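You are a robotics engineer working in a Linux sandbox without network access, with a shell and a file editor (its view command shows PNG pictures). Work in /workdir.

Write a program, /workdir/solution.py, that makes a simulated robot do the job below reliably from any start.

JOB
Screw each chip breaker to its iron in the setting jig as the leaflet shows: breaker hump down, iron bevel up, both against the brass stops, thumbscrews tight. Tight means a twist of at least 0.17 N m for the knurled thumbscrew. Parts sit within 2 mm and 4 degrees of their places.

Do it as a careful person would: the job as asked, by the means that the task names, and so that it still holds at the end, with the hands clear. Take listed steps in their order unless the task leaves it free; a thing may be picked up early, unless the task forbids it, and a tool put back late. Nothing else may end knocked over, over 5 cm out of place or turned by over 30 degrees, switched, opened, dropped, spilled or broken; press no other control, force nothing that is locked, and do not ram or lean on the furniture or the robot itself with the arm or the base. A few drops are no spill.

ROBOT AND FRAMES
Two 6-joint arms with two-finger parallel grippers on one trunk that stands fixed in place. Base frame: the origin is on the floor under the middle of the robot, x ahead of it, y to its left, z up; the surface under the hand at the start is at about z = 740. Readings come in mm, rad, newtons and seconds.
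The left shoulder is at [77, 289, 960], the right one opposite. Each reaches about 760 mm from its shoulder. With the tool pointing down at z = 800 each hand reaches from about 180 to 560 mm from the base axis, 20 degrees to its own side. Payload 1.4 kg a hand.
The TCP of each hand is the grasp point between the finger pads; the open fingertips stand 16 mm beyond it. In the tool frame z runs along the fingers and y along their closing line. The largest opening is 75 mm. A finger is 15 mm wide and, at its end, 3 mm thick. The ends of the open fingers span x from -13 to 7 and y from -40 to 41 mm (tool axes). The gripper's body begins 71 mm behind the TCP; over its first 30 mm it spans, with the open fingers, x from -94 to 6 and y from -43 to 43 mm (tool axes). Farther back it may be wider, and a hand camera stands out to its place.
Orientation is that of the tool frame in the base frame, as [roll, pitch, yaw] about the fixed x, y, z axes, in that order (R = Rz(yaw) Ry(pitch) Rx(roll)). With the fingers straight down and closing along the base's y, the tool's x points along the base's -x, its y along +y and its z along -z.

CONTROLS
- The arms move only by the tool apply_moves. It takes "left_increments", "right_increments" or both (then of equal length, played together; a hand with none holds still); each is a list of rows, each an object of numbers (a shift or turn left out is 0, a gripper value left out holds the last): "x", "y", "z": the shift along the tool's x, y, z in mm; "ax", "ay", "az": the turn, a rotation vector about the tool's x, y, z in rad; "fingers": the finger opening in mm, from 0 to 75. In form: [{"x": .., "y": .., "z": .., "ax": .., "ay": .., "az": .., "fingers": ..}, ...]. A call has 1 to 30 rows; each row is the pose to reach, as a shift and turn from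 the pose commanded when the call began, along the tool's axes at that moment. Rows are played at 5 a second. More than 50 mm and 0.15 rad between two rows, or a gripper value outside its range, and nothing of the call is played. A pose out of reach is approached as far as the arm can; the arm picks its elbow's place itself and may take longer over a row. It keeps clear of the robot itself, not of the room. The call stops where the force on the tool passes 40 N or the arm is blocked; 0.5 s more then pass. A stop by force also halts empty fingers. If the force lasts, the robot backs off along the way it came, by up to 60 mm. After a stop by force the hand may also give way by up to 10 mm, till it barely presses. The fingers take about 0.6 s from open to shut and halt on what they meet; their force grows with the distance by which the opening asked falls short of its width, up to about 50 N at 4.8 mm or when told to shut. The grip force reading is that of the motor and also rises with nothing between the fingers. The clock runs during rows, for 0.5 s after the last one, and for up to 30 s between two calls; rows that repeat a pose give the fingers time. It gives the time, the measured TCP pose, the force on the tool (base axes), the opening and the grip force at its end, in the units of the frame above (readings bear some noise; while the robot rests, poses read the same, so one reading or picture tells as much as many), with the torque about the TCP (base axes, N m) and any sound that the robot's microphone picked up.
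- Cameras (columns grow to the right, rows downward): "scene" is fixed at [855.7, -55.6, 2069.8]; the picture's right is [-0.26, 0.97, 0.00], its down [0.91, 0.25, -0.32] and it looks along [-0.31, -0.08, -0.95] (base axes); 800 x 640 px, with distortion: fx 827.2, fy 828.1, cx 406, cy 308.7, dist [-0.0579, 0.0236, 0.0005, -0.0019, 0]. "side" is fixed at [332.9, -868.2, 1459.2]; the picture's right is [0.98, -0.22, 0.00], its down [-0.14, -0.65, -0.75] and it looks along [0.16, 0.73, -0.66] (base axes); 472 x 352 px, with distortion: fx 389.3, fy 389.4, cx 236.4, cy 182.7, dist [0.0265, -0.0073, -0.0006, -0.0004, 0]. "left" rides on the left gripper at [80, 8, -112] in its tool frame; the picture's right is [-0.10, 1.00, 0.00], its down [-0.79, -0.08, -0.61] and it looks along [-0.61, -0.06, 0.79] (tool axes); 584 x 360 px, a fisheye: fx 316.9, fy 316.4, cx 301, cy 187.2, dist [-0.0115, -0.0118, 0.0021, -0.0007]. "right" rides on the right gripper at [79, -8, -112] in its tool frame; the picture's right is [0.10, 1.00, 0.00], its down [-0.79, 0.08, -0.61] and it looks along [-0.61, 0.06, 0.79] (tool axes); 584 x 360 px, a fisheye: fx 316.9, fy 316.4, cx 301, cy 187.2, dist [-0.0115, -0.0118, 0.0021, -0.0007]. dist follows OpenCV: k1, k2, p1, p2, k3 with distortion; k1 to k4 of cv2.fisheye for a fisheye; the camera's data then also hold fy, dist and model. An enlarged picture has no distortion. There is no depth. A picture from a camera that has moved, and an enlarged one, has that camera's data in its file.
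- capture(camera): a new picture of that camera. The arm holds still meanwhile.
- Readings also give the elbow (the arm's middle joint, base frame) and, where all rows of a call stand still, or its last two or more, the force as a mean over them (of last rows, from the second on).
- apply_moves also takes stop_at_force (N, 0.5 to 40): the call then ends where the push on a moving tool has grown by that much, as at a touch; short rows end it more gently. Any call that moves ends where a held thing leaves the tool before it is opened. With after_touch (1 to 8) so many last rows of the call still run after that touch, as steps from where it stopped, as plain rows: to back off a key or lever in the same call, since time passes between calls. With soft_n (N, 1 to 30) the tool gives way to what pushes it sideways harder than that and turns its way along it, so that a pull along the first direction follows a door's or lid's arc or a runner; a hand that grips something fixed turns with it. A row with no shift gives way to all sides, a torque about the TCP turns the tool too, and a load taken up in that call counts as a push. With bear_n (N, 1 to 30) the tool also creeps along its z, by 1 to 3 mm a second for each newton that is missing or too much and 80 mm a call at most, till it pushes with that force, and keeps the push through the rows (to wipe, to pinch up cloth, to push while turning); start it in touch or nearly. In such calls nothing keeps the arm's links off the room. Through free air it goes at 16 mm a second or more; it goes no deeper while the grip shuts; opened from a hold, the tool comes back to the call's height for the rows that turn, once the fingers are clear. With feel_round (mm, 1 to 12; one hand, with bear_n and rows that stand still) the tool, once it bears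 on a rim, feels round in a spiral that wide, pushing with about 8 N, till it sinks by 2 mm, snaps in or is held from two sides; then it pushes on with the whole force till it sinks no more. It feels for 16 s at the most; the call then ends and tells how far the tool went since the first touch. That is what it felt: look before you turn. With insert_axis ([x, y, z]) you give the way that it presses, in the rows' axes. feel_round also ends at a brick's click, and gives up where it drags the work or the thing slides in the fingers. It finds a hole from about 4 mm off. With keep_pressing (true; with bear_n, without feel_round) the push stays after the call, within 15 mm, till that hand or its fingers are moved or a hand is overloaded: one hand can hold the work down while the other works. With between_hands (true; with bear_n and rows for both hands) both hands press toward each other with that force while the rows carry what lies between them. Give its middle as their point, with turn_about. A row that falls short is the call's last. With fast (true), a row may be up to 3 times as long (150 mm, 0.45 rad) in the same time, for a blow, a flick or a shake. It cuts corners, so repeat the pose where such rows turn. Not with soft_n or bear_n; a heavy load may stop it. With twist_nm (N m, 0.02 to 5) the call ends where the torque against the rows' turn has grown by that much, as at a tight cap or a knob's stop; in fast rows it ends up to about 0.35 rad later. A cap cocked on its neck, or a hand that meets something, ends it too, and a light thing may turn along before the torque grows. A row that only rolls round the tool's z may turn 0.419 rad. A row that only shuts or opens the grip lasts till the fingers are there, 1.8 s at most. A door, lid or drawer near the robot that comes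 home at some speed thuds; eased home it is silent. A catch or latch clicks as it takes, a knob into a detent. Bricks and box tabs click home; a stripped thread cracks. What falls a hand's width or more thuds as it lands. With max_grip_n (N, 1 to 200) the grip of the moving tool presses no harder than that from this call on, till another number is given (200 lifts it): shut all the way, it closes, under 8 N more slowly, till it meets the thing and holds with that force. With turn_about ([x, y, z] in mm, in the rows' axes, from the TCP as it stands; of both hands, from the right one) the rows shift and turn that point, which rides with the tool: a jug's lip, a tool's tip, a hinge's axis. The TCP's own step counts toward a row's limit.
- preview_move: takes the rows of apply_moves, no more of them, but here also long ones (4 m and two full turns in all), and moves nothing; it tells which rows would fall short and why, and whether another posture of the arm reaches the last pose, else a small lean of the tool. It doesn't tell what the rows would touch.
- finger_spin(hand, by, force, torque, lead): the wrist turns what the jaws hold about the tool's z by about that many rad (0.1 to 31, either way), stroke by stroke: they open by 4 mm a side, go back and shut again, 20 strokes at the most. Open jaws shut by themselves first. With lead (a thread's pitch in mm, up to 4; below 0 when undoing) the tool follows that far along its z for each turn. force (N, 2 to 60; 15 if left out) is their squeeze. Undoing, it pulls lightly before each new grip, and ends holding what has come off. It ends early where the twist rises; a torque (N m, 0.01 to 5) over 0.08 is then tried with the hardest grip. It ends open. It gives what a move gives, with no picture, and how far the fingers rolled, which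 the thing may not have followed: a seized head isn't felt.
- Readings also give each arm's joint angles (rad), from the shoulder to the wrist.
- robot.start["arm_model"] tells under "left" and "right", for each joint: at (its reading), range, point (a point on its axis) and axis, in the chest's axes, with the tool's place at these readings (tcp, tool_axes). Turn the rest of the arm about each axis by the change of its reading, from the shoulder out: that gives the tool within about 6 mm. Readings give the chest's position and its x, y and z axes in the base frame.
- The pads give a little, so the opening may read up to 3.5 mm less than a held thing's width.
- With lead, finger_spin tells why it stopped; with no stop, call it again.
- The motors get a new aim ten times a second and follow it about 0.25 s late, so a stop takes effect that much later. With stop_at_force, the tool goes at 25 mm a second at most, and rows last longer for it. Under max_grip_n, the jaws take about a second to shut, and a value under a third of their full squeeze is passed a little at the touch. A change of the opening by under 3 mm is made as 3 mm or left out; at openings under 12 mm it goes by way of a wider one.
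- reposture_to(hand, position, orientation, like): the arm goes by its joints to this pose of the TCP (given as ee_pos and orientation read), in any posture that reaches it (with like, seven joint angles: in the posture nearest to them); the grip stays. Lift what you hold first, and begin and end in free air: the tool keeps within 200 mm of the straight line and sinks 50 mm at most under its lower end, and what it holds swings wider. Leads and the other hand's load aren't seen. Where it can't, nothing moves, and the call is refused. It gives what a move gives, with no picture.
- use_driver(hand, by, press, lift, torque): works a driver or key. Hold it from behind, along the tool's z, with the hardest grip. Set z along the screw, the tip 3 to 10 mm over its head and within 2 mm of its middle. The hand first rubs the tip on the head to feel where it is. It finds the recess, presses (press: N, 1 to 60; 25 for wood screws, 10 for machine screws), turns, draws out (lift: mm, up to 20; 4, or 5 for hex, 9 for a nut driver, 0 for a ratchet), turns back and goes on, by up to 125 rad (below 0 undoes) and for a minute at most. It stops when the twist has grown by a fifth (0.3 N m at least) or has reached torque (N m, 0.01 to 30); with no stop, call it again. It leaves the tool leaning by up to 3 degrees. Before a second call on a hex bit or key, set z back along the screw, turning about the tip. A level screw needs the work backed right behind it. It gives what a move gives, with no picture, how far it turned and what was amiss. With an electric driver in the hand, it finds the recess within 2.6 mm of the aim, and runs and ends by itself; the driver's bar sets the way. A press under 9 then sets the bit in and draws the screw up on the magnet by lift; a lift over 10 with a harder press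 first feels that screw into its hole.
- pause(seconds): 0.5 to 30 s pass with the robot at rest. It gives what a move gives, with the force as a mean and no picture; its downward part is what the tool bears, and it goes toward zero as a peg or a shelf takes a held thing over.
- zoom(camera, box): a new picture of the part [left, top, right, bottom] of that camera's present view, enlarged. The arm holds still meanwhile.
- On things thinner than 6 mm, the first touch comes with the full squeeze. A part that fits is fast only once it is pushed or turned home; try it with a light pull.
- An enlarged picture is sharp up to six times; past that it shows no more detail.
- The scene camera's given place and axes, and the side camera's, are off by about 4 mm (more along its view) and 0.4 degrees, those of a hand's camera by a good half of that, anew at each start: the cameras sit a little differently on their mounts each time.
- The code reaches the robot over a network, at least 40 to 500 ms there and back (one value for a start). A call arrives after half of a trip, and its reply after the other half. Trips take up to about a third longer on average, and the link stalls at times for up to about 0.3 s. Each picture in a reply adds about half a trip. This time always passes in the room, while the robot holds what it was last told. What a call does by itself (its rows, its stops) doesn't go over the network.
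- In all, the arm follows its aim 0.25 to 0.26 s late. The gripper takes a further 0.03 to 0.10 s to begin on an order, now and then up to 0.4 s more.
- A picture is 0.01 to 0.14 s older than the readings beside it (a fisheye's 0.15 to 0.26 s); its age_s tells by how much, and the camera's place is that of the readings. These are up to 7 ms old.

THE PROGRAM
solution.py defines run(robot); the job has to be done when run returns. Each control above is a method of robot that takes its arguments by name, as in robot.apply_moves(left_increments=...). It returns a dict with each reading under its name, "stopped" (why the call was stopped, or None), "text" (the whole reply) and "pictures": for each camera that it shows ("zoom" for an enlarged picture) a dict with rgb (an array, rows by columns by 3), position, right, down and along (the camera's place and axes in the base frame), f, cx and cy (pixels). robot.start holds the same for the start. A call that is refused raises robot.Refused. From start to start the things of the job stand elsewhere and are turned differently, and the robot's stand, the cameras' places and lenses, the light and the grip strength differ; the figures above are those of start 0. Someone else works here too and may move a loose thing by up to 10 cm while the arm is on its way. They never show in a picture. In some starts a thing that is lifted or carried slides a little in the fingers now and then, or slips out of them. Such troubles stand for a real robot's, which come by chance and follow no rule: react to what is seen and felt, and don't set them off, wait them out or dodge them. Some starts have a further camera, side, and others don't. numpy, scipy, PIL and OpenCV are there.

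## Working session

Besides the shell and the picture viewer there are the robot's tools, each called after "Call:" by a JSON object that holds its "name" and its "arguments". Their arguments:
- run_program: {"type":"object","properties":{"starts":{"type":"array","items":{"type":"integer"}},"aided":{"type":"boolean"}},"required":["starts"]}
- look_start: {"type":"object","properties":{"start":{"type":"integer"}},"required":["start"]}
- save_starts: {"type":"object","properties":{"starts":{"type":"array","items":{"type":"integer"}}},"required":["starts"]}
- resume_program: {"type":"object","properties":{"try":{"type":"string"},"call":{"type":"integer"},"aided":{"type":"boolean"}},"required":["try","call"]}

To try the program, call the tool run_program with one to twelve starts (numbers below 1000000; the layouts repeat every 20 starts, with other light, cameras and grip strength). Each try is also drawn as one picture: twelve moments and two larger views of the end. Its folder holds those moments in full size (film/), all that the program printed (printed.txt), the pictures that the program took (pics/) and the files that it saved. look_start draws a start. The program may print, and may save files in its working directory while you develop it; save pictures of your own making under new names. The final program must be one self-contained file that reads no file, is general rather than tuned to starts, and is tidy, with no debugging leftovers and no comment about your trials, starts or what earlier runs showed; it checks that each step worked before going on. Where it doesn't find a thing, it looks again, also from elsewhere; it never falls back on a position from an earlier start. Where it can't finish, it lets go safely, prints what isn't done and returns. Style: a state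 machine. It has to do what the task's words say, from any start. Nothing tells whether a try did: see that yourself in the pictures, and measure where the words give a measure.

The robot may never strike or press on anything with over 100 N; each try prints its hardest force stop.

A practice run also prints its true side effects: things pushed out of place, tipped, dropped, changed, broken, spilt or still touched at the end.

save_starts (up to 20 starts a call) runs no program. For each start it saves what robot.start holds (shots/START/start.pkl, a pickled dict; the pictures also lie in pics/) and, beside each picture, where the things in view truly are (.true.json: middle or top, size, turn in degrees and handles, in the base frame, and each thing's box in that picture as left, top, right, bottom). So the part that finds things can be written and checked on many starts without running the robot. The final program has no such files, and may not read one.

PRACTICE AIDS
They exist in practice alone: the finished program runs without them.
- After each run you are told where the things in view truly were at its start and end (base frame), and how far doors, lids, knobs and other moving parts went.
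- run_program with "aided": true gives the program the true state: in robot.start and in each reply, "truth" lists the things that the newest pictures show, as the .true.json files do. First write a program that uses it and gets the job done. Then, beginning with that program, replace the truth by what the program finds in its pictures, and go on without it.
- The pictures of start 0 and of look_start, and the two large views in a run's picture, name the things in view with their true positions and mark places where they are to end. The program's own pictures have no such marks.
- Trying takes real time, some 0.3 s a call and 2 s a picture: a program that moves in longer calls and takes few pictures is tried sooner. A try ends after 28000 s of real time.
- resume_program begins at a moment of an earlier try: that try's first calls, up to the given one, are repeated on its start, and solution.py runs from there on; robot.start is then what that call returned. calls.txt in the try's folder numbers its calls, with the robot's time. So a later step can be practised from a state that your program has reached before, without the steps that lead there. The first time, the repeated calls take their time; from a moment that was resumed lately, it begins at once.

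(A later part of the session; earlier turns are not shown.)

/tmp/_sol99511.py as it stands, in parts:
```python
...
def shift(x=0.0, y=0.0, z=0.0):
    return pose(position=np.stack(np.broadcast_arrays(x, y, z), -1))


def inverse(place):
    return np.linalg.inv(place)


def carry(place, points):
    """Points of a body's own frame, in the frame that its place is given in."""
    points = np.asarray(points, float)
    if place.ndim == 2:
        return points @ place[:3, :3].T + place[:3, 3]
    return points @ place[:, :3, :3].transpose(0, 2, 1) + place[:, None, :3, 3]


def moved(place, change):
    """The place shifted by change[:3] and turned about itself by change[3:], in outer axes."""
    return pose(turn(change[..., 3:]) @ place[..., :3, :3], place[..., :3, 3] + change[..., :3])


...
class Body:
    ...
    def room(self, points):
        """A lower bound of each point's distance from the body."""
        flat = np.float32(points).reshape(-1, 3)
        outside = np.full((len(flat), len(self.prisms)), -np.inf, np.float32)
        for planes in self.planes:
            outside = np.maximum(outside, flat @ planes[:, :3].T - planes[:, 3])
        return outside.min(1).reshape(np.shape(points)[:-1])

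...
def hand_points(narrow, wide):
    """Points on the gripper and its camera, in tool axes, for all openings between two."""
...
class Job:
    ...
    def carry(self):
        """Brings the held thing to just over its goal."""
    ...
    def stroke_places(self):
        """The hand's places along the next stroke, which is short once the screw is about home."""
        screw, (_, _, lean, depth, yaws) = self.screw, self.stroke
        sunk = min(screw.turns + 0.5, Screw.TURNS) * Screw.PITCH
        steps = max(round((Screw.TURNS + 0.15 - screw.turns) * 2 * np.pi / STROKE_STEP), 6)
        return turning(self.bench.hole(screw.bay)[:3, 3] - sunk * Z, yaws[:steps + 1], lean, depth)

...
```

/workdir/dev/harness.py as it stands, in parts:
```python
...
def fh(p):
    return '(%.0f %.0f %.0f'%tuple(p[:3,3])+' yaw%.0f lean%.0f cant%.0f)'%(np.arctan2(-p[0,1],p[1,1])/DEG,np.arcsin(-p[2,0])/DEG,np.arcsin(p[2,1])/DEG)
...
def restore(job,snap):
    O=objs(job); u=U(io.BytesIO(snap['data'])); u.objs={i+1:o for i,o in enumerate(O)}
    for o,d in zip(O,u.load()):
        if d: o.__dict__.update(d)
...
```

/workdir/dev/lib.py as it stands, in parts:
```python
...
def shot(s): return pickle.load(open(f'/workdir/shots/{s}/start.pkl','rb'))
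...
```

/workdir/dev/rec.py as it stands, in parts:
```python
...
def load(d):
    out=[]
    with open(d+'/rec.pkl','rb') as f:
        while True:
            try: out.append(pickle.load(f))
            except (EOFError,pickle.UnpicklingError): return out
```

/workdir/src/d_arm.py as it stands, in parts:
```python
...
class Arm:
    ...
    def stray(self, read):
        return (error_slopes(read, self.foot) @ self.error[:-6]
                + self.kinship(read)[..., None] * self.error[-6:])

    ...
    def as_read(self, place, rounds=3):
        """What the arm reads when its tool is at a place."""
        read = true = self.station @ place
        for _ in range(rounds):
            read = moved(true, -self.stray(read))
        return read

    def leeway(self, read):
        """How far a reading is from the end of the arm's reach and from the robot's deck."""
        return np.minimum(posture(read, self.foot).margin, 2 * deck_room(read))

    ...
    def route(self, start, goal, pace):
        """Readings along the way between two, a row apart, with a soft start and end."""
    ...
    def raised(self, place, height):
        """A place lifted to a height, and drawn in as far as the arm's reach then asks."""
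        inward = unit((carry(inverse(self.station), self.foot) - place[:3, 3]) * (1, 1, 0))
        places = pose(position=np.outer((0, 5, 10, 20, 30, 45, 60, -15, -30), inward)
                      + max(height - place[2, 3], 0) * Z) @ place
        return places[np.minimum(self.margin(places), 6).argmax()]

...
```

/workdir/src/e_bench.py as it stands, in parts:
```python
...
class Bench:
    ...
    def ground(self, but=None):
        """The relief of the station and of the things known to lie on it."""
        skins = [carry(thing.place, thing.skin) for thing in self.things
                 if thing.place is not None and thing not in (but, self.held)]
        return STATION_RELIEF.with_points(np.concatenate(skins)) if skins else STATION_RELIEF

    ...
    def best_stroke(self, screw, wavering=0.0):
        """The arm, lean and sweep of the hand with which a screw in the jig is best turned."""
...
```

Call:
{"name": "run_program", "arguments": {"starts": [106,114,120,121,123,127,132,135,136,137,138,139], "aided": true}}

```text
start 106: the program ran to its end; ended at 1175 s after 688 calls; force stops 0; side effects: none; picture: runs/037_start106/film.png
truly, at the start (base frame, mm): narrow chip breaker middle [460.0, 110.0, 756.0], turned -90.0 degrees; narrow plane iron middle [550.0, -400.0, 757.0], turned -90.0 degrees; medium chip breaker middle [550.0, 110.0, 756.0], turned -90.0 degrees; medium plane iron middle [370.0, -400.0, 757.0], turned -90.0 degrees; wide chip breaker middle [370.0, 110.0, 756.0], turned -90.0 degrees; wide plane iron middle [452.0, -399.0, 757.0], turned -94.0 degrees; knurled thumbscrew middle [262.0, 1.0, 749.0], turned -50.0 degrees; knurled thumbscrew middle [305.0, -135.0, 756.0], turned -90.0 degrees; knurled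 thumbscrew middle [303.0, -242.0, 749.0], turned -147.0 degrees; plane knob middle [460.0, 320.0, 774.0], turned -90.0 degrees; plane frog middle [345.0, 382.0, 752.0], turned -90.0 degrees; knurled handle bolt middle [560.0, 315.0, 812.0], turned -90.0 degrees; plane handle middle [460.0, 406.0, 805.0], turned -90.0 degrees; steel knob ring middle [335.0, 510.0, 744.0], turned -90.0 degrees
truly, at the end (base frame, mm): narrow chip breaker middle [516.0, -50.0, 764.0], turned 179.0 degrees; narrow plane iron middle [496.0, -50.0, 768.0], turned 180.0 degrees; medium chip breaker middle [516.0, -130.0, 764.0], turned 179.0 degrees; medium plane iron middle [490.0, -130.0, 768.0], turned 180.0 degrees; wide chip breaker middle [516.0, -218.0, 764.0], turned 180.0 degrees; wide plane iron middle [486.0, -218.0, 768.0], turned 180.0 degrees; knurled thumbscrew middle [500.0, -50.0, 771.0], turned -109.0 degrees; knurled thumbscrew middle [500.0, -218.0, 771.0], turned -124.0 degrees; knurled thumbscrew middle [500.0, -130.0, 771.0], turned 154.0 degrees; plane frog middle [345.0, 382.0, 752.0], turned -90.0 degrees; steel knob ring middle [335.0, 510.0, 744.0], turned -90.0 degrees; plane handle middle [460.0, 406.0, 805.0], turned -90.0 degrees; plane knob middle [460.0, 320.0, 774.0], turned -90.0 degrees; grey plane body middle [460.0, 640.0, 776.0], turned -90.0 degrees; knurled handle bolt middle [560.0, 315.0, 812.0], turned -90.0 degrees
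troubles 0 moves 14 seated 6 tight 3 t 1174

start 114: the program ran to its end; ended at 1159 s after 701 calls; force stops 0; side effects: none; picture: runs/037_start114/film.png
truly, at the start (base frame, mm): narrow chip breaker middle [410.0, 210.0, 756.0], turned -90.0 degrees; narrow plane iron middle [480.0, -301.0, 757.0], turned -89.0 degrees; medium chip breaker middle [500.0, 210.0, 756.0], turned -90.0 degrees; medium plane iron middle [320.0, -300.0, 757.0], turned -90.0 degrees; wide chip breaker middle [320.0, 210.0, 756.0], turned -90.0 degrees; wide plane iron middle [400.0, -298.0, 757.0], turned -92.0 degrees; knurled thumbscrew middle [284.0, 78.0, 749.0], turned 70.0 degrees; knurled thumbscrew middle [282.0, 1.0, 749.0], turned -136.0 degrees; knurled thumbscrew middle [265.0, -137.0, 749.0], turned -89.0 degrees; plane knob middle [410.0, 420.0, 774.0], turned -90.0 degrees; knurled handle bolt middle [510.0, 415.0, 812.0], turned -90.0 degrees; plane frog middle [295.0, 482.0, 752.0], turned -90.0 degrees; plane handle middle [410.0, 506.0, 805.0], turned -90.0 degrees
truly, at the end (base frame, mm): narrow chip breaker middle [466.0, 50.0, 764.0], turned 179.0 degrees; narrow plane iron middle [446.0, 50.0, 768.0], turned 180.0 degrees; medium chip breaker middle [466.0, -30.0, 764.0], turned 179.0 degrees; medium plane iron middle [440.0, -30.0, 768.0], turned 179.0 degrees; wide chip breaker middle [466.0, -118.0, 764.0], turned 180.0 degrees; wide plane iron middle [436.0, -118.0, 768.0], turned 180.0 degrees; knurled thumbscrew middle [450.0, -118.0, 771.0], turned 34.0 degrees; knurled thumbscrew middle [450.0, 50.0, 771.0], turned -123.0 degrees; knurled thumbscrew middle [450.0, -30.0, 771.0], turned -118.0 degrees; plane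 frog middle [295.0, 482.0, 752.0], turned -90.0 degrees; plane handle middle [410.0, 506.0, 805.0], turned -90.0 degrees; plane knob middle [410.0, 420.0, 774.0], turned -90.0 degrees; steel knob ring middle [285.0, 610.0, 744.0], turned -90.0 degrees; knurled handle bolt middle [510.0, 415.0, 812.0], turned -90.0 degrees; end rail middle [480.0, -645.0, 749.0], turned 1.0 degrees; grey plane body middle [410.0, 740.0, 776.0], turned -90.0 degrees
troubles 0 moves 13 seated 6 tight 3 t 1158

start 120: the program ran to its end; ended at 1564 s after 868 calls; force stops 1, the hardest at 40 N; side effects: none; picture: runs/037_start120/film.png
truly, at the start (base frame, mm): narrow chip breaker middle [510.0, 110.0, 756.0], turned -90.0 degrees; narrow plane iron middle [600.0, -400.0, 757.0], turned -90.0 degrees; medium chip breaker middle [600.0, 110.0, 756.0], turned -90.0 degrees; medium plane iron middle [423.0, -404.0, 757.0], turned -93.0 degrees; wide chip breaker middle [420.0, 110.0, 756.0], turned -90.0 degrees; wide plane iron middle [510.0, -400.0, 757.0], turned -90.0 degrees; knurled thumbscrew middle [319.0, -194.0, 749.0], turned 173.0 degrees; knurled thumbscrew middle [384.0, -123.0, 749.0], turned -34.0 degrees; knurled thumbscrew middle [399.0, -283.0, 749.0], turned -156.0 degrees; plane frog middle [395.0, 382.0, 752.0], turned -90.0 degrees; steel knob ring middle [385.0, 510.0, 744.0], turned -90.0 degrees; plane handle middle [510.0, 406.0, 805.0], turned -90.0 degrees; plane knob middle [510.0, 320.0, 774.0], turned -90.0 degrees; knurled handle bolt middle [610.0, 315.0, 812.0], turned -90.0 degrees; grey plane body middle [510.0, 640.0, 776.0], turned -90.0 degrees
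truly, at the end (base frame, mm): narrow chip breaker middle [566.0, -50.0, 764.0], turned 179.0 degrees; narrow plane iron middle [546.0, -50.0, 768.0], turned 180.0 degrees; medium chip breaker middle [566.0, -130.0, 764.0], turned 180.0 degrees; medium plane iron middle [540.0, -130.0, 768.0], turned 179.0 degrees; wide chip breaker middle [566.0, -218.0, 764.0], turned 180.0 degrees; wide plane iron middle [536.0, -218.0, 768.0], turned 179.0 degrees; knurled thumbscrew middle [550.0, -130.0, 771.0], turned 68.0 degrees; knurled thumbscrew middle [550.0, -218.0, 771.0], turned -157.0 degrees; knurled thumbscrew middle [550.0, -50.0, 771.0], turned -6.0 degrees; plane frog middle [395.0, 382.0, 752.0], turned -90.0 degrees; plane handle middle [510.0, 406.0, 805.0], turned -90.0 degrees; plane knob middle [510.0, 320.0, 774.0], turned -90.0 degrees; grey plane body middle [510.0, 640.0, 776.0], turned -90.0 degrees; knurled handle bolt middle [610.0, 315.0, 812.0], turned -90.0 degrees
troubles 1 moves 20 seated 6 tight 3 t 1563

start 121: the program ran to its end; ended at 1820 s after 1076 calls; force stops 2, the hardest at 45 N; side effects: none; picture: runs/037_start121/film.png
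truly, at the start (base frame, mm): narrow chip breaker middle [510.0, 160.0, 756.0], turned -90.0 degrees; narrow plane iron middle [600.0, -348.0, 757.0], turned -93.0 degrees; medium chip breaker middle [600.0, 160.0, 756.0], turned -90.0 degrees; medium plane iron middle [430.0, -353.0, 757.0], turned -90.0 degrees; wide chip breaker middle [420.0, 160.0, 756.0], turned -90.0 degrees; wide plane iron middle [510.0, -350.0, 757.0], turned -90.0 degrees; knurled thumbscrew middle [397.0, -40.0, 748.0], turned -102.0 degrees; knurled thumbscrew middle [337.0, 18.0, 749.0], turned -60.0 degrees; knurled thumbscrew middle [329.0, -149.0, 748.0], turned -54.0 degrees; plane knob middle [510.0, 370.0, 774.0], turned -90.0 degrees; plane frog middle [395.0, 432.0, 752.0], turned -90.0 degrees; knurled handle bolt middle [610.0, 365.0, 812.0], turned -90.0 degrees; plane handle middle [510.0, 456.0, 805.0], turned -90.0 degrees
truly, at the end (base frame, mm): narrow chip breaker middle [566.0, 0.0, 764.0], turned 180.0 degrees; narrow plane iron middle [546.0, 0.0, 768.0], turned 179.0 degrees; medium chip breaker middle [566.0, -80.0, 764.0], turned 179.0 degrees; medium plane iron middle [540.0, -80.0, 768.0], turned 180.0 degrees; wide chip breaker middle [566.0, -168.0, 764.0], turned 180.0 degrees; wide plane iron middle [536.0, -168.0, 768.0], turned 180.0 degrees; knurled thumbscrew middle [550.0, -80.0, 771.0], turned 113.0 degrees; knurled thumbscrew middle [550.0, -168.0, 771.0], turned 2.0 degrees; knurled thumbscrew middle [550.0, 0.0, 771.0], turned 156.0 degrees; plane frog middle [395.0, 432.0, 752.0], turned -90.0 degrees; steel knob ring middle [385.0, 560.0, 744.0], turned -90.0 degrees; plane handle middle [510.0, 456.0, 805.0], turned -90.0 degrees;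 plane knob middle [510.0, 370.0, 774.0], turned -90.0 degrees; knurled handle bolt middle [610.0, 365.0, 812.0], turned -90.0 degrees; grey plane body middle [510.0, 690.0, 776.0], turned -90.0 degrees
troubles 4 moves 23 seated 6 tight 3 t 1819

start 123: the program ran to its end; ended at 1209 s after 712 calls; force stops 0; side effects: none; picture: runs/037_start123/film.png
truly, at the start (base frame, mm): narrow chip breaker middle [360.0, 160.0, 756.0], turned -90.0 degrees; narrow plane iron middle [450.0, -350.0, 757.0], turned -90.0 degrees; medium chip breaker middle [450.0, 160.0, 756.0], turned -90.0 degrees; medium plane iron middle [270.0, -350.0, 757.0], turned -90.0 degrees; wide chip breaker middle [270.0, 160.0, 756.0], turned -90.0 degrees; wide plane iron middle [359.0, -349.0, 757.0], turned -91.0 degrees; knurled thumbscrew middle [212.0, 70.0, 749.0], turned 26.0 degrees; knurled thumbscrew middle [246.0, -97.0, 748.0], turned -14.0 degrees; knurled thumbscrew middle [240.0, -223.0, 749.0], turned 4.0 degrees; knurled handle bolt middle [460.0, 365.0, 812.0], turned -90.0 degrees; plane knob middle [360.0, 370.0, 774.0], turned -90.0 degrees; plane handle middle [360.0, 456.0, 805.0], turned -90.0 degrees; plane frog middle [245.0, 432.0, 752.0], turned -90.0 degrees; end rail middle [430.0, -695.0, 749.0], turned 1.0 degrees; end rail middle [430.0, -765.0, 749.0], turned -1.0 degrees; walnut peg middle [558.0, -713.0, 763.0], turned -90.0 degrees
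truly, at the end (base frame, mm): narrow chip breaker middle [416.0, 0.0, 764.0], turned 180.0 degrees; narrow plane iron middle [396.0, 0.0, 768.0], turned 179.0 degrees; medium chip breaker middle [416.0, -80.0, 764.0], turned 180.0 degrees; medium plane iron middle [391.0, -80.0, 768.0], turned 180.0 degrees; wide chip breaker middle [416.0, -168.0, 764.0], turned 180.0 degrees; wide plane iron middle [386.0, -168.0, 768.0], turned 179.0 degrees; knurled thumbscrew middle [400.0, -80.0, 771.0], turned 34.0 degrees; knurled thumbscrew middle [400.0, -168.0, 771.0], turned 64.0 degrees; knurled thumbscrew middle [400.0, 0.0, 771.0], turned -84.0 degrees; plane handle middle [360.0, 456.0, 805.0], turned -90.0 degrees; plane frog middle [245.0, 432.0, 752.0], turned -90.0 degrees; plane knob middle [360.0, 370.0, 774.0], turned -90.0 degrees; knurled handle bolt middle [460.0, 365.0, 812.0], turned -90.0 degrees; grey plane body middle [360.0, 690.0, 776.0], turned -90.0 degrees; end rail middle [430.0, -695.0, 749.0], turned 1.0 degrees; end rail middle [430.0, -765.0, 749.0], turned -1.0 degrees
troubles 0 moves 11 seated 6 tight 3 t 1208

start 127: the program ran to its end; ended at 1379 s after 743 calls; force stops 0; side effects: none; picture: runs/037_start127/film.png
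truly, at the start (base frame, mm): narrow chip breaker middle [510.0, 260.0, 756.0], turned -90.0 degrees; narrow plane iron middle [600.0, -250.0, 757.0], turned -90.0 degrees; medium chip breaker middle [600.0, 260.0, 756.0], turned -90.0 degrees; medium plane iron middle [420.0, -250.0, 757.0], turned -90.0 degrees; wide chip breaker middle [420.0, 260.0, 756.0], turned -90.0 degrees; wide plane iron middle [510.0, -250.0, 757.0], turned -90.0 degrees; knurled thumbscrew middle [348.0, 190.0, 749.0], turned 179.0 degrees; knurled thumbscrew middle [384.0, 131.0, 751.0], turned 94.0 degrees; knurled thumbscrew middle [362.0, -140.0, 749.0], turned 144.0 degrees; plane knob middle [510.0, 470.0, 774.0], turned -90.0 degrees; plane frog middle [395.0, 532.0, 752.0], turned -90.0 degrees; knurled handle bolt middle [610.0, 465.0, 812.0], turned -90.0 degrees; end rail middle [580.0, -595.0, 749.0], turned 1.0 degrees; plane handle middle [510.0, 556.0, 805.0], turned -90.0 degrees; end rail middle [580.0, -665.0, 749.0], turned -1.0 degrees
truly, at the end (base frame, mm): narrow chip breaker middle [565.0, 100.0, 764.0], turned 180.0 degrees; narrow plane iron middle [546.0, 100.0, 768.0], turned -180.0 degrees; medium chip breaker middle [566.0, 20.0, 764.0], turned -180.0 degrees; medium plane iron middle [541.0, 20.0, 768.0], turned 180.0 degrees; wide chip breaker middle [566.0, -68.0, 764.0], turned 180.0 degrees; wide plane iron middle [536.0, -68.0, 768.0], turned 180.0 degrees; knurled thumbscrew middle [549.0, 100.0, 771.0], turned -28.0 degrees; knurled thumbscrew middle [550.0, 20.0, 774.0], turned -169.0 degrees; knurled thumbscrew middle [550.0, -68.0, 771.0], turned 117.0 degrees; plane frog middle [395.0, 532.0, 752.0], turned -90.0 degrees; plane handle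 middle [510.0, 556.0, 805.0], turned -90.0 degrees; plane knob middle [510.0, 470.0, 774.0], turned -90.0 degrees; knurled handle bolt middle [610.0, 465.0, 812.0], turned -90.0 degrees; end rail middle [580.0, -595.0, 749.0], turned 1.0 degrees
troubles 10 moves 16 seated 6 tight 2 t 1378

start 132: the program ran to its end; ended at 1584 s after 1004 calls; force stops 0; side effects: none; picture: runs/037_start132/film.png
truly, at the start (base frame, mm): narrow chip breaker middle [510.0, 160.0, 756.0], turned -90.0 degrees; narrow plane iron middle [588.0, -350.0, 757.0], turned -92.0 degrees; medium chip breaker middle [600.0, 160.0, 756.0], turned -90.0 degrees; medium plane iron middle [417.0, -335.0, 757.0], turned -89.0 degrees; wide chip breaker middle [420.0, 160.0, 756.0], turned -90.0 degrees; wide plane iron middle [510.0, -350.0, 757.0], turned -90.0 degrees; knurled thumbscrew middle [330.0, 92.0, 749.0], turned -58.0 degrees; knurled thumbscrew middle [331.0, -73.0, 748.0], turned -14.0 degrees; knurled thumbscrew middle [355.0, -137.0, 756.0], turned -90.0 degrees; plane knob middle [510.0, 370.0, 774.0], turned -90.0 degrees; plane frog middle [395.0, 432.0, 752.0], turned -90.0 degrees; knurled handle bolt middle [610.0, 365.0, 812.0], turned -90.0 degrees; plane handle middle [510.0, 456.0, 805.0], turned -90.0 degrees; steel knob ring middle [385.0, 560.0, 744.0], turned -90.0 degrees
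truly, at the end (base frame, mm): narrow chip breaker middle [566.0, 0.0, 764.0], turned 180.0 degrees; narrow plane iron middle [546.0, 0.0, 768.0], turned 179.0 degrees; medium chip breaker middle [566.0, -80.0, 764.0], turned 179.0 degrees; medium plane iron middle [540.0, -80.0, 768.0], turned 179.0 degrees; wide chip breaker middle [566.0, -168.0, 764.0], turned 179.0 degrees; wide plane iron middle [536.0, -168.0, 768.0], turned 179.0 degrees; knurled thumbscrew middle [550.0, -168.0, 771.0], turned 150.0 degrees; knurled thumbscrew middle [550.0, -80.0, 771.0], turned -124.0 degrees; knurled thumbscrew middle [550.0, 0.0, 771.0], turned 68.0 degrees; plane frog middle [395.0, 432.0, 752.0], turned -90.0 degrees; steel knob ring middle [385.0, 560.0, 744.0], turned -90.0 degrees; plane handle middle [510.0, 456.0, 805.0], turned -90.0 degrees; plane knob middle [510.0, 370.0, 774.0], turned -90.0 degrees; knurled handle bolt middle [610.0, 365.0, 812.0], turned -90.0 degrees; grey plane body middle [510.0, 690.0, 776.0], turned -90.0 degrees
troubles 0 moves 17 seated 6 tight 3 t 1584

start 135: the program ran to its end; ended at 1303 s after 762 calls; force stops 0; side effects: none; picture: runs/037_start135/film.png
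truly, at the start (base frame, mm): narrow chip breaker middle [460.0, 110.0, 756.0], turned -90.0 degrees; narrow plane iron middle [550.0, -400.0, 757.0], turned -90.0 degrees; medium chip breaker middle [550.0, 110.0, 756.0], turned -90.0 degrees; medium plane iron middle [376.0, -389.0, 757.0], turned -92.0 degrees; wide chip breaker middle [370.0, 110.0, 756.0], turned -90.0 degrees; wide plane iron middle [471.0, -398.0, 757.0], turned -89.0 degrees; knurled thumbscrew middle [333.0, -56.0, 749.0], turned 88.0 degrees; knurled thumbscrew middle [331.0, 12.0, 749.0], turned -147.0 degrees; knurled thumbscrew middle [309.0, -242.0, 749.0], turned 145.0 degrees; plane knob middle [460.0, 320.0, 774.0], turned -90.0 degrees; plane frog middle [345.0, 382.0, 752.0], turned -90.0 degrees; knurled handle bolt middle [560.0, 315.0, 812.0], turned -90.0 degrees; plane handle middle [460.0, 406.0, 805.0], turned -90.0 degrees; steel knob ring middle [335.0, 510.0, 744.0], turned -90.0 degrees
truly, at the end (base frame, mm): narrow chip breaker middle [515.0, -50.0, 764.0], turned 180.0 degrees; narrow plane iron middle [496.0, -50.0, 768.0], turned 180.0 degrees; medium chip breaker middle [516.0, -130.0, 764.0], turned 180.0 degrees; medium plane iron middle [490.0, -130.0, 768.0], turned 179.0 degrees; wide chip breaker middle [515.0, -218.0, 764.0], turned 180.0 degrees; wide plane iron middle [486.0, -218.0, 768.0], turned 180.0 degrees; knurled thumbscrew middle [500.0, -50.0, 771.0], turned -50.0 degrees; knurled thumbscrew middle [499.0, -218.0, 771.0], turned 176.0 degrees; knurled thumbscrew middle [500.0, -130.0, 771.0], turned 66.0 degrees; plane frog middle [345.0, 382.0, 752.0], turned -90.0 degrees; steel knob ring middle [335.0, 510.0, 744.0], turned -90.0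 degrees; plane handle middle [460.0, 406.0, 805.0], turned -90.0 degrees; plane knob middle [460.0, 320.0, 774.0], turned -90.0 degrees; grey plane body middle [460.0, 640.0, 776.0], turned -90.0 degrees; knurled handle bolt middle [560.0, 315.0, 812.0], turned -90.0 degrees
troubles 1 moves 14 seated 6 tight 3 t 1302

start 136: the program ran to its end; ended at 1599 s after 851 calls; force stops 0; side effects: none; picture: runs/037_start136/film.png
truly, at the start (base frame, mm): narrow chip breaker middle [460.0, 210.0, 756.0], turned -90.0 degrees; narrow plane iron middle [550.0, -300.0, 757.0], turned -90.0 degrees; medium chip breaker middle [550.0, 210.0, 756.0], turned -90.0 degrees; medium plane iron middle [370.0, -300.0, 757.0], turned -90.0 degrees; wide chip breaker middle [370.0, 210.0, 756.0], turned -90.0 degrees; wide plane iron middle [460.0, -300.0, 757.0], turned -90.0 degrees; knurled thumbscrew middle [269.0, 85.0, 749.0], turned -19.0 degrees; knurled thumbscrew middle [305.0, -35.0, 756.0], turned -90.0 degrees; knurled thumbscrew middle [335.0, -95.0, 749.0], turned -109.0 degrees; plane knob middle [460.0, 420.0, 774.0], turned -90.0 degrees; knurled handle bolt middle [560.0, 415.0, 812.0], turned -90.0 degrees; plane frog middle [345.0, 482.0, 752.0], turned -90.0 degrees; plane handle middle [460.0, 506.0, 805.0], turned -90.0 degrees
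truly, at the end (base frame, mm): narrow chip breaker middle [515.0, 50.0, 764.0], turned 180.0 degrees; narrow plane iron middle [496.0, 50.0, 768.0], turned -180.0 degrees; medium chip breaker middle [516.0, -30.0, 764.0], turned 180.0 degrees; medium plane iron middle [490.0, -30.0, 768.0], turned 180.0 degrees; wide chip breaker middle [516.0, -118.0, 764.0], turned 180.0 degrees; wide plane iron middle [486.0, -118.0, 768.0], turned 180.0 degrees; knurled thumbscrew middle [500.0, -118.0, 771.0], turned -131.0 degrees; knurled thumbscrew middle [500.0, -30.0, 771.0], turned 16.0 degrees; knurled thumbscrew middle [499.0, 50.0, 771.0], turned 80.0 degrees; plane frog middle [345.0, 482.0, 752.0], turned -90.0 degrees; plane handle middle [460.0, 506.0, 805.0], turned -90.0 degrees; steel knob ring middle [335.0, 610.0, 744.0], turned -90.0 degrees; plane knob middle [460.0, 420.0, 774.0], turned -90.0 degrees; knurled handle bolt middle [560.0, 415.0, 812.0], turned -90.0 degrees; end rail middle [530.0, -645.0, 749.0], turned 1.0 degrees; grey plane body middle [460.0, 740.0, 776.0], turned -90.0 degrees
troubles 0 moves 11 seated 6 tight 3 t 1598

start 137: the program ran to its end; ended at 1677 s after 953 calls; force stops 0; side effects: none; picture: runs/037_start137/film.png
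truly, at the start (base frame, mm): narrow chip breaker middle [560.0, 210.0, 756.0], turned -90.0 degrees; narrow plane iron middle [650.0, -300.0, 757.0], turned -90.0 degrees; medium chip breaker middle [650.0, 210.0, 756.0], turned -90.0 degrees; medium plane iron middle [470.0, -300.0, 757.0], turned -90.0 degrees; wide chip breaker middle [470.0, 210.0, 756.0], turned -90.0 degrees; wide plane iron middle [560.0, -300.0, 757.0], turned -90.0 degrees; knurled thumbscrew middle [379.0, 25.0, 748.0], turned 107.0 degrees; knurled thumbscrew middle [405.0, -35.0, 756.0], turned -90.0 degrees; knurled thumbscrew middle [380.0, -145.0, 749.0], turned 75.0 degrees; plane frog middle [445.0, 482.0, 752.0], turned -90.0 degrees; plane knob middle [560.0, 420.0, 774.0], turned -90.0 degrees; plane handle middle [560.0, 506.0, 805.0], turned -90.0 degrees; knurled handle bolt middle [660.0, 415.0, 812.0], turned -90.0 degrees
truly, at the end (base frame, mm): narrow chip breaker middle [616.0, 50.0, 764.0], turned 180.0 degrees; narrow plane iron middle [596.0, 50.0, 768.0], turned 180.0 degrees; medium chip breaker middle [616.0, -30.0, 764.0], turned 180.0 degrees; medium plane iron middle [590.0, -30.0, 768.0], turned 180.0 degrees; wide chip breaker middle [616.0, -118.0, 764.0], turned -180.0 degrees; wide plane iron middle [586.0, -118.0, 768.0], turned -179.0 degrees; knurled thumbscrew middle [600.0, -118.0, 774.0], turned 15.0 degrees; knurled thumbscrew middle [600.0, -30.0, 771.0], turned -29.0 degrees; knurled thumbscrew middle [600.0, 50.0, 771.0], turned -7.0 degrees; plane frog middle [445.0, 482.0, 752.0], turned -90.0 degrees; steel knob ring middle [435.0, 610.0, 744.0], turned -90.0 degrees; plane handle middle [560.0, 506.0, 805.0], turned -90.0 degrees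; plane knob middle [560.0, 420.0, 774.0], turned -90.0 degrees; knurled handle bolt middle [660.0, 415.0, 812.0], turned -90.0 degrees
troubles 13 moves 18 seated 6 tight 2 t 1676

start 138: the program ran to its end; ended at 1462 s after 854 calls; force stops 0; side effects: none; picture: runs/037_start138/film.png
truly, at the start (base frame, mm): narrow chip breaker middle [510.0, 110.0, 756.0], turned -90.0 degrees; narrow plane iron middle [599.0, -399.0, 757.0], turned -92.0 degrees; medium chip breaker middle [600.0, 110.0, 756.0], turned -90.0 degrees; medium plane iron middle [416.0, -400.0, 757.0], turned -90.0 degrees; wide chip breaker middle [420.0, 110.0, 756.0], turned -90.0 degrees; wide plane iron middle [510.0, -400.0, 757.0], turned -90.0 degrees; knurled thumbscrew middle [332.0, 20.0, 749.0], turned -169.0 degrees; knurled thumbscrew middle [379.0, -69.0, 749.0], turned -168.0 degrees; knurled thumbscrew middle [350.0, -279.0, 749.0], turned 132.0 degrees; plane knob middle [510.0, 320.0, 774.0], turned -90.0 degrees; plane frog middle [395.0, 382.0, 752.0], turned -90.0 degrees; plane handle middle [510.0, 406.0, 805.0], turned -90.0 degrees; knurled handle bolt middle [610.0, 315.0, 812.0], turned -90.0 degrees; steel knob ring middle [385.0, 510.0, 744.0], turned -90.0 degrees
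truly, at the end (base frame, mm): narrow chip breaker middle [566.0, -50.0, 764.0], turned 179.0 degrees; narrow plane iron middle [546.0, -50.0, 768.0], turned 180.0 degrees; medium chip breaker middle [566.0, -130.0, 764.0], turned 179.0 degrees; medium plane iron middle [540.0, -130.0, 768.0], turned 180.0 degrees; wide chip breaker middle [566.0, -218.0, 764.0], turned 180.0 degrees; wide plane iron middle [536.0, -218.0, 768.0], turned 180.0 degrees; knurled thumbscrew middle [550.0, -218.0, 771.0], turned 31.0 degrees; knurled thumbscrew middle [550.0, -50.0, 771.0], turned 0.0 degrees; knurled thumbscrew middle [550.0, -130.0, 771.0], turned -6.0 degrees; plane frog middle [395.0, 382.0, 752.0], turned -90.0 degrees; steel knob ring middle [385.0, 510.0, 744.0], turned -90.0 degrees; plane handle middle [510.0, 406.0, 805.0], turned -90.0 degrees; plane knob middle [510.0, 320.0, 774.0], turned -90.0 degrees; grey plane body middle [510.0, 640.0, 776.0], turned -90.0 degrees; knurled handle bolt middle [610.0, 315.0, 812.0], turned -90.0 degrees
troubles 0 moves 12 seated 6 tight 3 t 1462

start 139: the program ran to its end; ended at 1140 s after 558 calls; force stops 0; side effects: none; picture: runs/037_start139/film.png
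truly, at the start (base frame, mm): narrow chip breaker middle [460.0, 160.0, 756.0], turned -90.0 degrees; narrow plane iron middle [550.0, -350.0, 757.0], turned -90.0 degrees; medium chip breaker middle [550.0, 160.0, 756.0], turned -90.0 degrees; medium plane iron middle [370.0, -350.0, 757.0], turned -90.0 degrees; wide chip breaker middle [370.0, 160.0, 756.0], turned -90.0 degrees; wide plane iron middle [462.0, -350.0, 757.0], turned -93.0 degrees; knurled thumbscrew middle [298.0, 53.0, 749.0], turned 53.0 degrees; knurled thumbscrew middle [344.0, -76.0, 748.0], turned 75.0 degrees; knurled thumbscrew middle [310.0, -215.0, 749.0], turned -66.0 degrees; plane knob middle [460.0, 370.0, 774.0], turned -90.0 degrees; knurled handle bolt middle [560.0, 365.0, 812.0], turned -90.0 degrees; plane frog middle [345.0, 432.0, 752.0], turned -90.0 degrees; plane handle middle [460.0, 456.0, 805.0], turned -90.0 degrees; steel knob ring middle [335.0, 560.0, 744.0], turned -90.0 degrees; chip breaker leaflet middle [728.0, -84.0, 873.0], turned -94.0 degrees
truly, at the end (base frame, mm): narrow chip breaker middle [516.0, 0.0, 764.0], turned 180.0 degrees; narrow plane iron middle [496.0, 0.0, 768.0], turned 180.0 degrees; medium chip breaker middle [363.0, 155.0, 756.0], turned -87.0 degrees; medium plane iron middle [370.0, -350.0, 757.0], turned -90.0 degrees; wide chip breaker middle [308.0, 156.0, 751.0], turned -92.0 degrees; wide plane iron middle [462.0, -350.0, 757.0], turned -93.0 degrees; knurled thumbscrew middle [500.0, 0.0, 771.0], turned -70.0 degrees; knurled thumbscrew middle [344.0, -76.0, 748.0], turned 75.0 degrees; knurled thumbscrew middle [310.0, -215.0, 749.0], turned -66.0 degrees; plane frog middle [345.0, 432.0, 752.0], turned -90.0 degrees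; steel knob ring middle [335.0, 560.0, 744.0], turned -90.0 degrees; plane handle middle [460.0, 456.0, 805.0], turned -90.0 degrees; plane knob middle [460.0, 370.0, 774.0], turned -90.0 degrees; knurled handle bolt middle [560.0, 365.0, 812.0], turned -90.0 degrees; grey plane body middle [460.0, 690.0, 776.0], turned -90.0 degrees; end rail middle [530.0, -695.0, 749.0], turned 1.0 degrees
troubles 20 moves 25 seated 2 tight 1 t 1140
```

```bash
cd /workdir/dev; ./sm 037 | cut -c1-900; grep -h "MOUNT.*False" ../runs/037*/log.txt
```

```text
037_start106 29:wBr 65:nBr 101:DmBl 116:mBr 152:search 156:mIr 191:wIr 227:nIr 259:nIr 313:Sr 355:T 447:Sr 481:T 566:Sr 601:T END troubles 0 moves 14 tight 3 real 1475 cpu 60 t=1174 learnfail 0
037_start114 31:wBr 68:nBl 101:mBl 141:mIr 177:wIr 210:nIr 243:nIr 274:search 287:Sr 321:T 429:Sl 466:T 562:Sr 598:T END troubles 0 moves 13 tight 3 real 1451 cpu 55 t=1158 learnfail 0
037_start120 29:search 36:wBr 73:nBr 108:DmBl 126:mBr 165:wIr 200:mIr 232:mIr 286:nIr [296 grasp the narrow iron isn't in the fingers: they are 14.4 mm apart] <297 stopped in row 1 (right hand): t> 298:search 304:DnIr 316:nIr 349:nIr 389:Sr 426:T 528:Sr 562:T 694:Sr 730:T END troubles 1 moves 20 tight 3 real 1920 cpu 118 t=1563 learnfail 0
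037_start121 30:wBr 68:nBl 103:DmBl 121:mBr 157:wIr 191:mIr 225:DnIr 238:nIr 279:nIr 312:nIr 350:Sr 402:Sl <410 stopped in row 8 (left hand): th> [410 grasp the left arm didn't get there: stopped in row 8 (left hand): the forc] 418:Sr 455:T 592:Sr [620 carry the thumbscrew sits too badly in the fingers] 623:search 627:T 791:Sl <800 stopped in row 1 (left hand): th> [800 grasp the thumbscrew isn't in the fingers: they are 30.2 mm apart] 802:search 826:Sl 869:PSl 887:search 896:Sr 940:Sr [968 carry the thumbscrew sits too badly in the fingers] 971:search 975:T END troubles 4 moves 23 tight 3 real 2229 cpu 120 t=1819 learnfail 0
037_start123 30:wBr 65:nBr 103:mBl 142:mIr 176:wIr 213:nIr 244:nIr 285:Sl 321:T 414:Sr 451:T 548:Sr 589:Sr 625:T END troubles 0 moves 11 tight 3 real 1514 cpu 60 t=1208 learnfail 0
037_start127 32:wBl 66:nBl 95:DmBl 109:mBl 149:mIr 182:mIr 215:wIr 248:DnIr 261:nIr 300:nIl 341:Sl 378:T 507:Sr 543:T 663:Sl <675 stopped in row 7 (left hand): th> [675 grasp the left arm didn't get there: stopped in row 7 (left hand): the held] 677:search 685:Sl 722:T [722 reach_screw no clear way for the left arm] 724:T [724 reach_screw no clear way for the left arm] 726:T [726 reach_screw no clear way for the left arm] 728:T [728 reach_screw no clear way for the left arm] 730:T [730 reach_screw no clear way for the left arm] 732:T 734:T 736:T 738:T END troubles 10 moves 16 tight 2 real 1784 cpu 87 t=1378 learnfail 0
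037_start132 29:wBr 67:DnBl 81:nBr 116:DmBl 132:mBr 169:mIr 205:wIr 240:nIr 276:nIr 311:search 323:Sr 360:T 470:Sr 520:Sr 573:Sr 614:Sr 656:Sr 691:T 805:Sr 838:T END troubles 0 moves 17 tight 3 real 1986 cpu 74 t=1584 learnfail 0
037_start135 29:wBr 65:nBr <77 stopped in row 3 (right hand): t> [77 carry the right arm didn't get there: stopped in row 3 (right hand): the he] 79:search 86:mBl 121:mBr 152:nBr 191:mIr 228:wIr 263:nIr 295:nIr 331:search 342:Sr 378:T 477:Sr 511:T 595:Sr 629:T END troubles 1 moves 14 tight 3 real 1689 cpu 57 t=1302 learnfail 0
037_start136 26:search 33:wBr 71:nBl 104:mBl 141:mIr 171:mIr 206:wIr 241:nIr 274:nIr 312:Sr 349:T 493:Sr 530:T 691:Sl 728:T END troubles 0 moves 11 tight 3 real 1971 cpu 58 t=1598 learnfail 0
037_start137 32:nBl 68:wBl 101:wBr 136:DmBl 150:mBl 186:mBr 225:mIr 256:mIr 293:wIr 328:mIr 360:DnIr [371 drag the narrow iron didn't follow the fingers] 373:search 379:DnIr 390:nIr 423:nIr 462:Sr 498:T [498 reach_screw no clear way for the right arm] 500:T [500 reach_screw no clear way for the right arm] 502:T [502 reach_screw no clear way for the right arm] 504:T [504 reach_screw no clear way for the right arm] 506:T [506 reach_screw no clear way for the right arm] 508:T 510:T 512:T 514:T 516:T 523:Sl 547:search 551:T 699:Sr 755:Sr 786:search 790:T END troubles 13 moves 18 tight 2 real 1958 cpu 101 t=1676 learnfail 0
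037_start138 30:wBr 67:nBr 102:DmBl 120:mBr 159:mIr 192:wIr 227:DnIr 240:nIr 274:nIr 312:Sr 348:T 483:Sr 516:T 666:Sl 701:T END troubles 0 moves 12 tight 3 real 1893 cpu 64 t=1462 learnfail 0
037_start139 26:search [38 approach the medium chip breaker is no longer where it was] 40:search 50:nBl 84:DwBl [98 approach the wide chip breaker is no longer where it was] 100:search [107 approach the medium chip breaker is no longer where it was] 109:search [119 approach the wide chip breaker is no longer where it was] 121:search [128 approach the medium chip breaker is no longer where it was] 130:search [142 approach the wide chip breaker is no longer where it was] 144:search 153:search 165:search 174:search 186:search 195:search 207:search 216:search 228:search 237:search 248:search 257:search 271:search 285:DwBl 305:nIr 336:nIr 376:Sl 408:T END troubles 20 moves 25 tight 1 real 1248 cpu 81 t=1140 learnfail 0
```

```bash
cd /workdir/dev; cat > snapl.py <<'E'
from harness import *
def snap(run,n,state=None):
    s0=int(run.split('start')[1]); R=type('R',(),{'start':shot(s0%20),'Refused':KeyError})(); job=Job(R)
    S=[d for m,k,d in load('/workdir/runs/'+run) if k=='snap' and m==n and state in(None,d['state'])][-1]; restore(job,S); return job
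E
cat > t32.py <<'E'
from snapl import *
for run,n in (('037_start127',722),('037_start137',498)):
    job=snap(run,n); B=job.bench; sc=job.screw; job.stroke=st=B.best_stroke(sc); arm=st.arm; hands=job.stroke_places(); goal=shift(z=HOVER-10)@hands[-1]
    print(run,fh(arm.place),arm.opening,'->',fh(goal),'cost',st.cost,'leeway now',arm.leeway(arm.read),'goal',arm.leeway(arm.as_read(goal)))
    points=hand_points(arm.opening,max(arm.opening,35)); ground,start=B.ground(),arm.place
    for height in min(start[2,3],goal[2,3])+np.array([0,10,20,35,55,80,110,150,200]):
        first,last=arm.raised(start,height),arm.raised(goal,height); route=arm.route(arm.as_read(first),arm.as_read(last),25.)
        spots=carry(inverse(arm.station)@moved(route,arm.stray(route)),points); spare=6+np.minimum(.08*np.linalg.norm(route[:,:3,3]-arm.read[:3,3],axis=1),14)
        print('  %.0f'%height,'clear %.1f'%((spots[...,2]-ground.at(spots,10)).min(1)-spare).min(),'leaf %.1f'%LEAFLET.room(spots).min(),'leeway %.1f'%arm.leeway(route).min(),arm.leeway(route).argmin(),len(route),fh(last))
E
python3 t32.py
```

```text
037_start127 (-73 6 68 yaw94 lean-23 cant1) 34.6 -> (-77 5 71 yaw-69 lean27 cant0) cost 3.368766877778532 leeway now 18.015506148790028 goal 24.245783029549955
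  68 clear 2.1 leaf 63.1 leeway -10.8 11 33 (-77 5 71 yaw-69 lean27 cant0)
  78 clear 11.5 leaf 66.2 leeway -12.4 12 35 (-77 5 78 yaw-69 lean27 cant0)
  88 clear 21.2 leaf 69.6 leeway -14.3 11 34 (-77 5 88 yaw-69 lean27 cant0)
  103 clear 35.1 leaf 74.6 leeway -17.5 12 35 (-77 5 103 yaw-69 lean27 cant0)
  123 clear 53.5 leaf 81.3 leeway -22.4 11 34 (-77 5 123 yaw-69 lean27 cant0)
  148 clear 76.5 leaf 90.4 leeway -27.9 12 35 (-82 8 148 yaw-69 lean27 cant0)
  178 clear 104.1 leaf 106.1 leeway -35.4 11 34 (-95 15 178 yaw-69 lean27 cant0)
  218 clear 140.9 leaf 133.1 leeway -47.3 11 34 (-116 28 218 yaw-69 lean27 cant0)
  268 clear 197.0 leaf 162.2 leeway -60.1 11 33 (-129 35 268 yaw-69 lean27 cant0)
037_start137 (-76 -97 63 yaw-101 lean-25 cant1) 34.8 -> (-81 -86 71 yaw-16 lean27 cant0) cost 3.5482537477517124 leeway now 25.49196044370843 goal 21.589962895453993
  63 clear -1.9 leaf 80.6 leeway -5.7 10 21 (-81 -86 71 yaw-16 lean27 cant0)
  73 clear 4.9 leaf 82.0 leeway -6.7 9 20 (-81 -86 73 yaw-16 lean27 cant0)
  83 clear 14.1 leaf 85.4 leeway -8.6 10 21 (-81 -86 83 yaw-16 lean27 cant0)
  98 clear 28.0 leaf 90.4 leeway -11.8 10 21 (-81 -86 98 yaw-16 lean27 cant0)
  118 clear 46.4 leaf 97.1 leeway -16.8 10 21 (-81 -86 118 yaw-16 lean27 cant0)
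  143 clear 69.4 leaf 108.7 leeway -21.4 10 21 (-86 -88 143 yaw-16 lean27 cant0)
  173 clear 97.2 leaf 129.2 leeway -22.6 8 21 (-100 -93 173 yaw-16 lean27 cant0)
  213 clear 136.0 leaf 159.5 leeway -35.0 8 21 (-123 -101 213 yaw-16 lean27 cant0)
  263 clear 192.9 leaf 177.2 leeway -47.1 8 21 (-138 -106 263 yaw-16 lean27 cant0)
```

```bash
cd /workdir/dev; ./lg 037_start139 0 140 | cut -c1-150 | grep -v "MOUNT\|PRINT\|RECOVER" | head -70
```

```text
[0 0] GET_BEARINGS
[3 7]   sighting wide I any (-113.3 -269.5 19.0 y87.1 t0.0@-146) r1.00 true(-113 -270 17 y87 t0 top19)
[3 7]   sighting medium I any (-205.1 -270.1 19.0 y90.0 t0.0@176) r1.00 true(-205 -270 17 y90 t0 top19)
[3 7]   sighting narrow I any (-25.8 -269.9 19.0 y90.0 t0.0@-107) r1.00 true(-25 -270 17 y90 t0 top19)
[3 7]   sighting wide B any (-26.0 239.6 19.0 y91.5 t0.1@-5) r0.96 true(-205 240 16 y90 t0 top18)
[3 7]   sighting medium B any (-111.3 239.0 19.0 y90.3 t0.0@23) r0.53 true(-25 240 16 y90 t0 top18)
[3 7]   sighting narrow B any (-115.6 239.4 19.0 y90.0 t0.0@136) r0.97 true(-115 240 16 y90 t0 top18)
[4 7]   sighting screw near (-266.0 -135.9 12.5 y-2.6 t0.5@49) r0.86 true(-265 -135 9 y114 t0 top17)
[5 7]   sighting screw near (-234.1 3.3 11.3 y-173.3 t43.8@178) r0.77 true(-231 4 8 y255 t44 top24)
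[6 7]   sighting screw near (-277.4 132.9 12.3 y-12.1 t1.0@-40) r0.85 true(-277 133 9 y233 t0 top17)
[26 51] SEARCH
[29 58]   sighting medium B any (-202.2 239.8 19.0 y-90.2 t0.0@-91) r0.44 true(-25 240 16 y90 t0 top18)
[32 64]   sighting medium B any (-208.7 239.5 21.9 y88.6 t8.1@164) r0.88 true(-25 240 16 y90 t0 top18)
[32 64] APPROACH medium B r c0.4 (-210 231 29 yaw89 lean18 cant-8) -> (-59.4 0.0 26.5 y0.0 t0.0@0) grasp
[38 80]   sighting medium B near (-208.1 239.7 19.0 y90.0 t0.0@-59) r0.57 true(-25 240 16 y90 t0 top18)
[38 80]   sighting medium B any (-201.8 239.7 19.0 y90.0 t0.0@-139) r0.57 true(-25 240 16 y90 t0 top18)
[38 80] TROUBLE approach the medium chip breaker is no longer where it was
[40 84] SEARCH
[43 93]   sighting medium B near (-206.0 237.9 19.0 y89.3 t0.0@101) r0.27 true(-25 240 16 y90 t0 top18)
[43 93]   sighting medium B any (-202.2 239.8 19.0 y-90.3 t0.0@-91) r0.42 true(-25 240 16 y90 t0 top18)
[46 100]   sighting medium B near (-208.7 239.4 21.9 y88.4 t8.1@162) r0.89 true(-25 240 16 y90 t0 top18)
[46 100] APPROACH narrow B l c0.9 (-116 227 26 yaw90 lean20 cant-0) -> (-59.4 80.0 26.5 y0.0 t0.0@0) grasp
[50 108]   sighting narrow B near (-116.6 239.5 19.0 y90.3 t0.1@93) r0.94 true(-115 240 16 y90 t0 top18)
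[50 108] GRASP narrow B l c0.9 (-117 227 26 yaw90 lean20 cant-0) -> (-59.4 80.0 26.5 y0.0 t0.0@0) grasp
[53 111]   sighting narrow B near (-117.1 239.4 19.1 y90.2 t0.1@96) r0.94 true(-115 240 16 y90 t0 top18)
[59 119]   grip 40.3
[62 123]   measure narrow B (-118.4 239.1 41.4 y90.2 t0.7@79) r0.92 d [ 0.  -0.3  0.7] [-0.4  0.1  0. ] true(-115 240 37 y90 t0 top40)
[62 123] CARRY
[67 131]   measure narrow B (-58.7 80.6 49.8 y-0.2 t1.0@-158) r0.86 d [ 0.1 -0.1  0.4] [ 0.1 -0.6 -0.1] true(-59 81 47 y360 t1 top50)
[73 137]   measure narrow B (-60.8 79.0 36.7 y-0.5 t1.1@-23) r0.93 d [-0.5  0.  -0. ] [ 0.1  0.8 -0.1] true(-61 79 34 y360 t1 top38)
[73 137] SET_DOWN
[80 149]   sighting narrow B near (-59.5 79.6 26.5 y-0.1 t0.0@7) r0.94 true(-59 80 24 y0 t0 top26)
[80 149] APPROACH wide B l c3.1 (-25 240 37 yaw-0 lean20 cant0) -> (-131.0 239.6 19.0 y91.5 t0.1@-5) drag
[84 157]   sighting wide B near (-24.7 239.7 17.8 y91.2 t5.8@-12) r0.83 true(-205 240 16 y90 t0 top18)
[84 157] DRAG wide B l c3.1 (-22 239 36 yaw-0 lean14 cant1) -> (-131.0 239.6 19.0 y91.5 t0.1@-5) drag
[87 160]   sighting wide B near (-24.4 239.5 17.8 y91.2 t6.1@-14) r0.72 true(-205 240 16 y90 t0 top18)
[95 178]   sighting wide B near (-117.9 240.4 19.1 y93.2 t0.1@-162) r0.52 true(-205 240 16 y90 t0 top18)
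[95 178]   sighting wide B any (-111.6 240.8 17.8 y95.5 t4.8@-5) r0.89 true(-205 240 16 y90 t0 top18)
[95 178] APPROACH wide B l c3.8 (-110 234 26 yaw96 lean1 cant5) -> (-150.0 80.0 37.1 y0.0 t0.0@0) grasp
[98 186]   sighting wide B near (-110.8 240.9 19.0 y94.8 t0.0@83) r0.56 true(-205 240 16 y90 t0 top18)
[98 186]   sighting wide B any (-116.4 240.5 19.0 y94.3 t0.0@93) r0.57 true(-205 240 16 y90 t0 top18)
[98 186] TROUBLE approach the wide chip breaker is no longer where it was
[100 191] SEARCH
[103 197]   sighting wide B near (-111.8 240.4 19.0 y95.1 t0.1@3) r0.88 true(-205 240 16 y90 t0 top18)
[103 197] APPROACH medium B r c0.6 (-210 227 30 yaw89 lean18 cant-8) -> (-59.4 0.0 26.5 y0.0 t0.0@0) grasp
[107 206]   sighting medium B near (-208.2 239.7 19.0 y90.0 t0.0@-55) r0.57 true(-112 241 16 y95 t0 top18)
[107 206]   sighting medium B any (-202.0 239.7 19.0 y90.0 t0.0@-161) r0.58 true(-112 241 16 y95 t0 top18)
[107 206] TROUBLE approach the medium chip breaker is no longer where it was
[109 210] SEARCH
[112 218]   sighting medium B near (-206.1 238.0 19.0 y89.2 t0.0@99) r0.27 true(-112 241 16 y95 t0 top18)
[112 218]   sighting medium B any (-202.2 239.7 19.0 y-90.3 t0.0@-91) r0.42 true(-112 241 16 y95 t0 top18)
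[115 226]   sighting medium B near (-208.6 239.7 22.1 y88.3 t8.6@162) r0.88 true(-112 241 16 y95 t0 top18)
[115 226] APPROACH wide B r c2.7 (-111 230 24 yaw95 lean42 cant0) -> (-59.4 -88.0 26.5 y0.0 t0.0@0) grasp
[119 235]   sighting wide B near (-111.4 240.3 19.0 y94.6 t0.0@-2) r0.57 true(-205 240 16 y90 t0 top18)
[119 235]   sighting wide B any (-115.7 250.6 12.9 y95.4 t2.5@-74) r0.58 true(-205 240 16 y90 t0 top18)
[119 235] TROUBLE approach the wide chip breaker is no longer where it was
[121 239] SEARCH
[124 247]   sighting wide B near (-112.0 240.3 19.0 y94.5 t0.1@0) r0.87 true(-205 240 16 y90 t0 top18)
[124 247] APPROACH medium B r c1.1 (-210 233 29 yaw89 lean25 cant-8) -> (-59.4 0.0 26.5 y0.0 t0.0@0) grasp
[128 256]   sighting medium B near (-208.3 239.7 19.0 y90.0 t0.0@40) r0.58 true(-112 241 16 y95 t0 top18)
[128 256]   sighting medium B any (-202.3 239.7 19.0 y89.9 t0.0@113) r0.57 true(-112 241 16 y95 t0 top18)
[128 256] TROUBLE approach the medium chip breaker is no longer where it was
[130 260] SEARCH
[133 268]   sighting medium B near (-206.0 237.8 19.0 y89.0 t0.0@99) r0.27 true(-112 241 16 y95 t0 top18)
[133 268]   sighting medium B any (-202.2 239.8 19.0 y-90.2 t0.0@-88) r0.45 true(-112 241 16 y95 t0 top18)
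[136 275]   sighting medium B near (-209.1 239.3 20.6 y88.3 t5.1@162) r0.96 true(-112 241 16 y95 t0 top18)
[136 275] APPROACH wide B r c3.2 (-112 238 24 yaw94 lean42 cant0) -> (-59.4 -88.0 26.5 y0.0 t0.0@0) grasp
```

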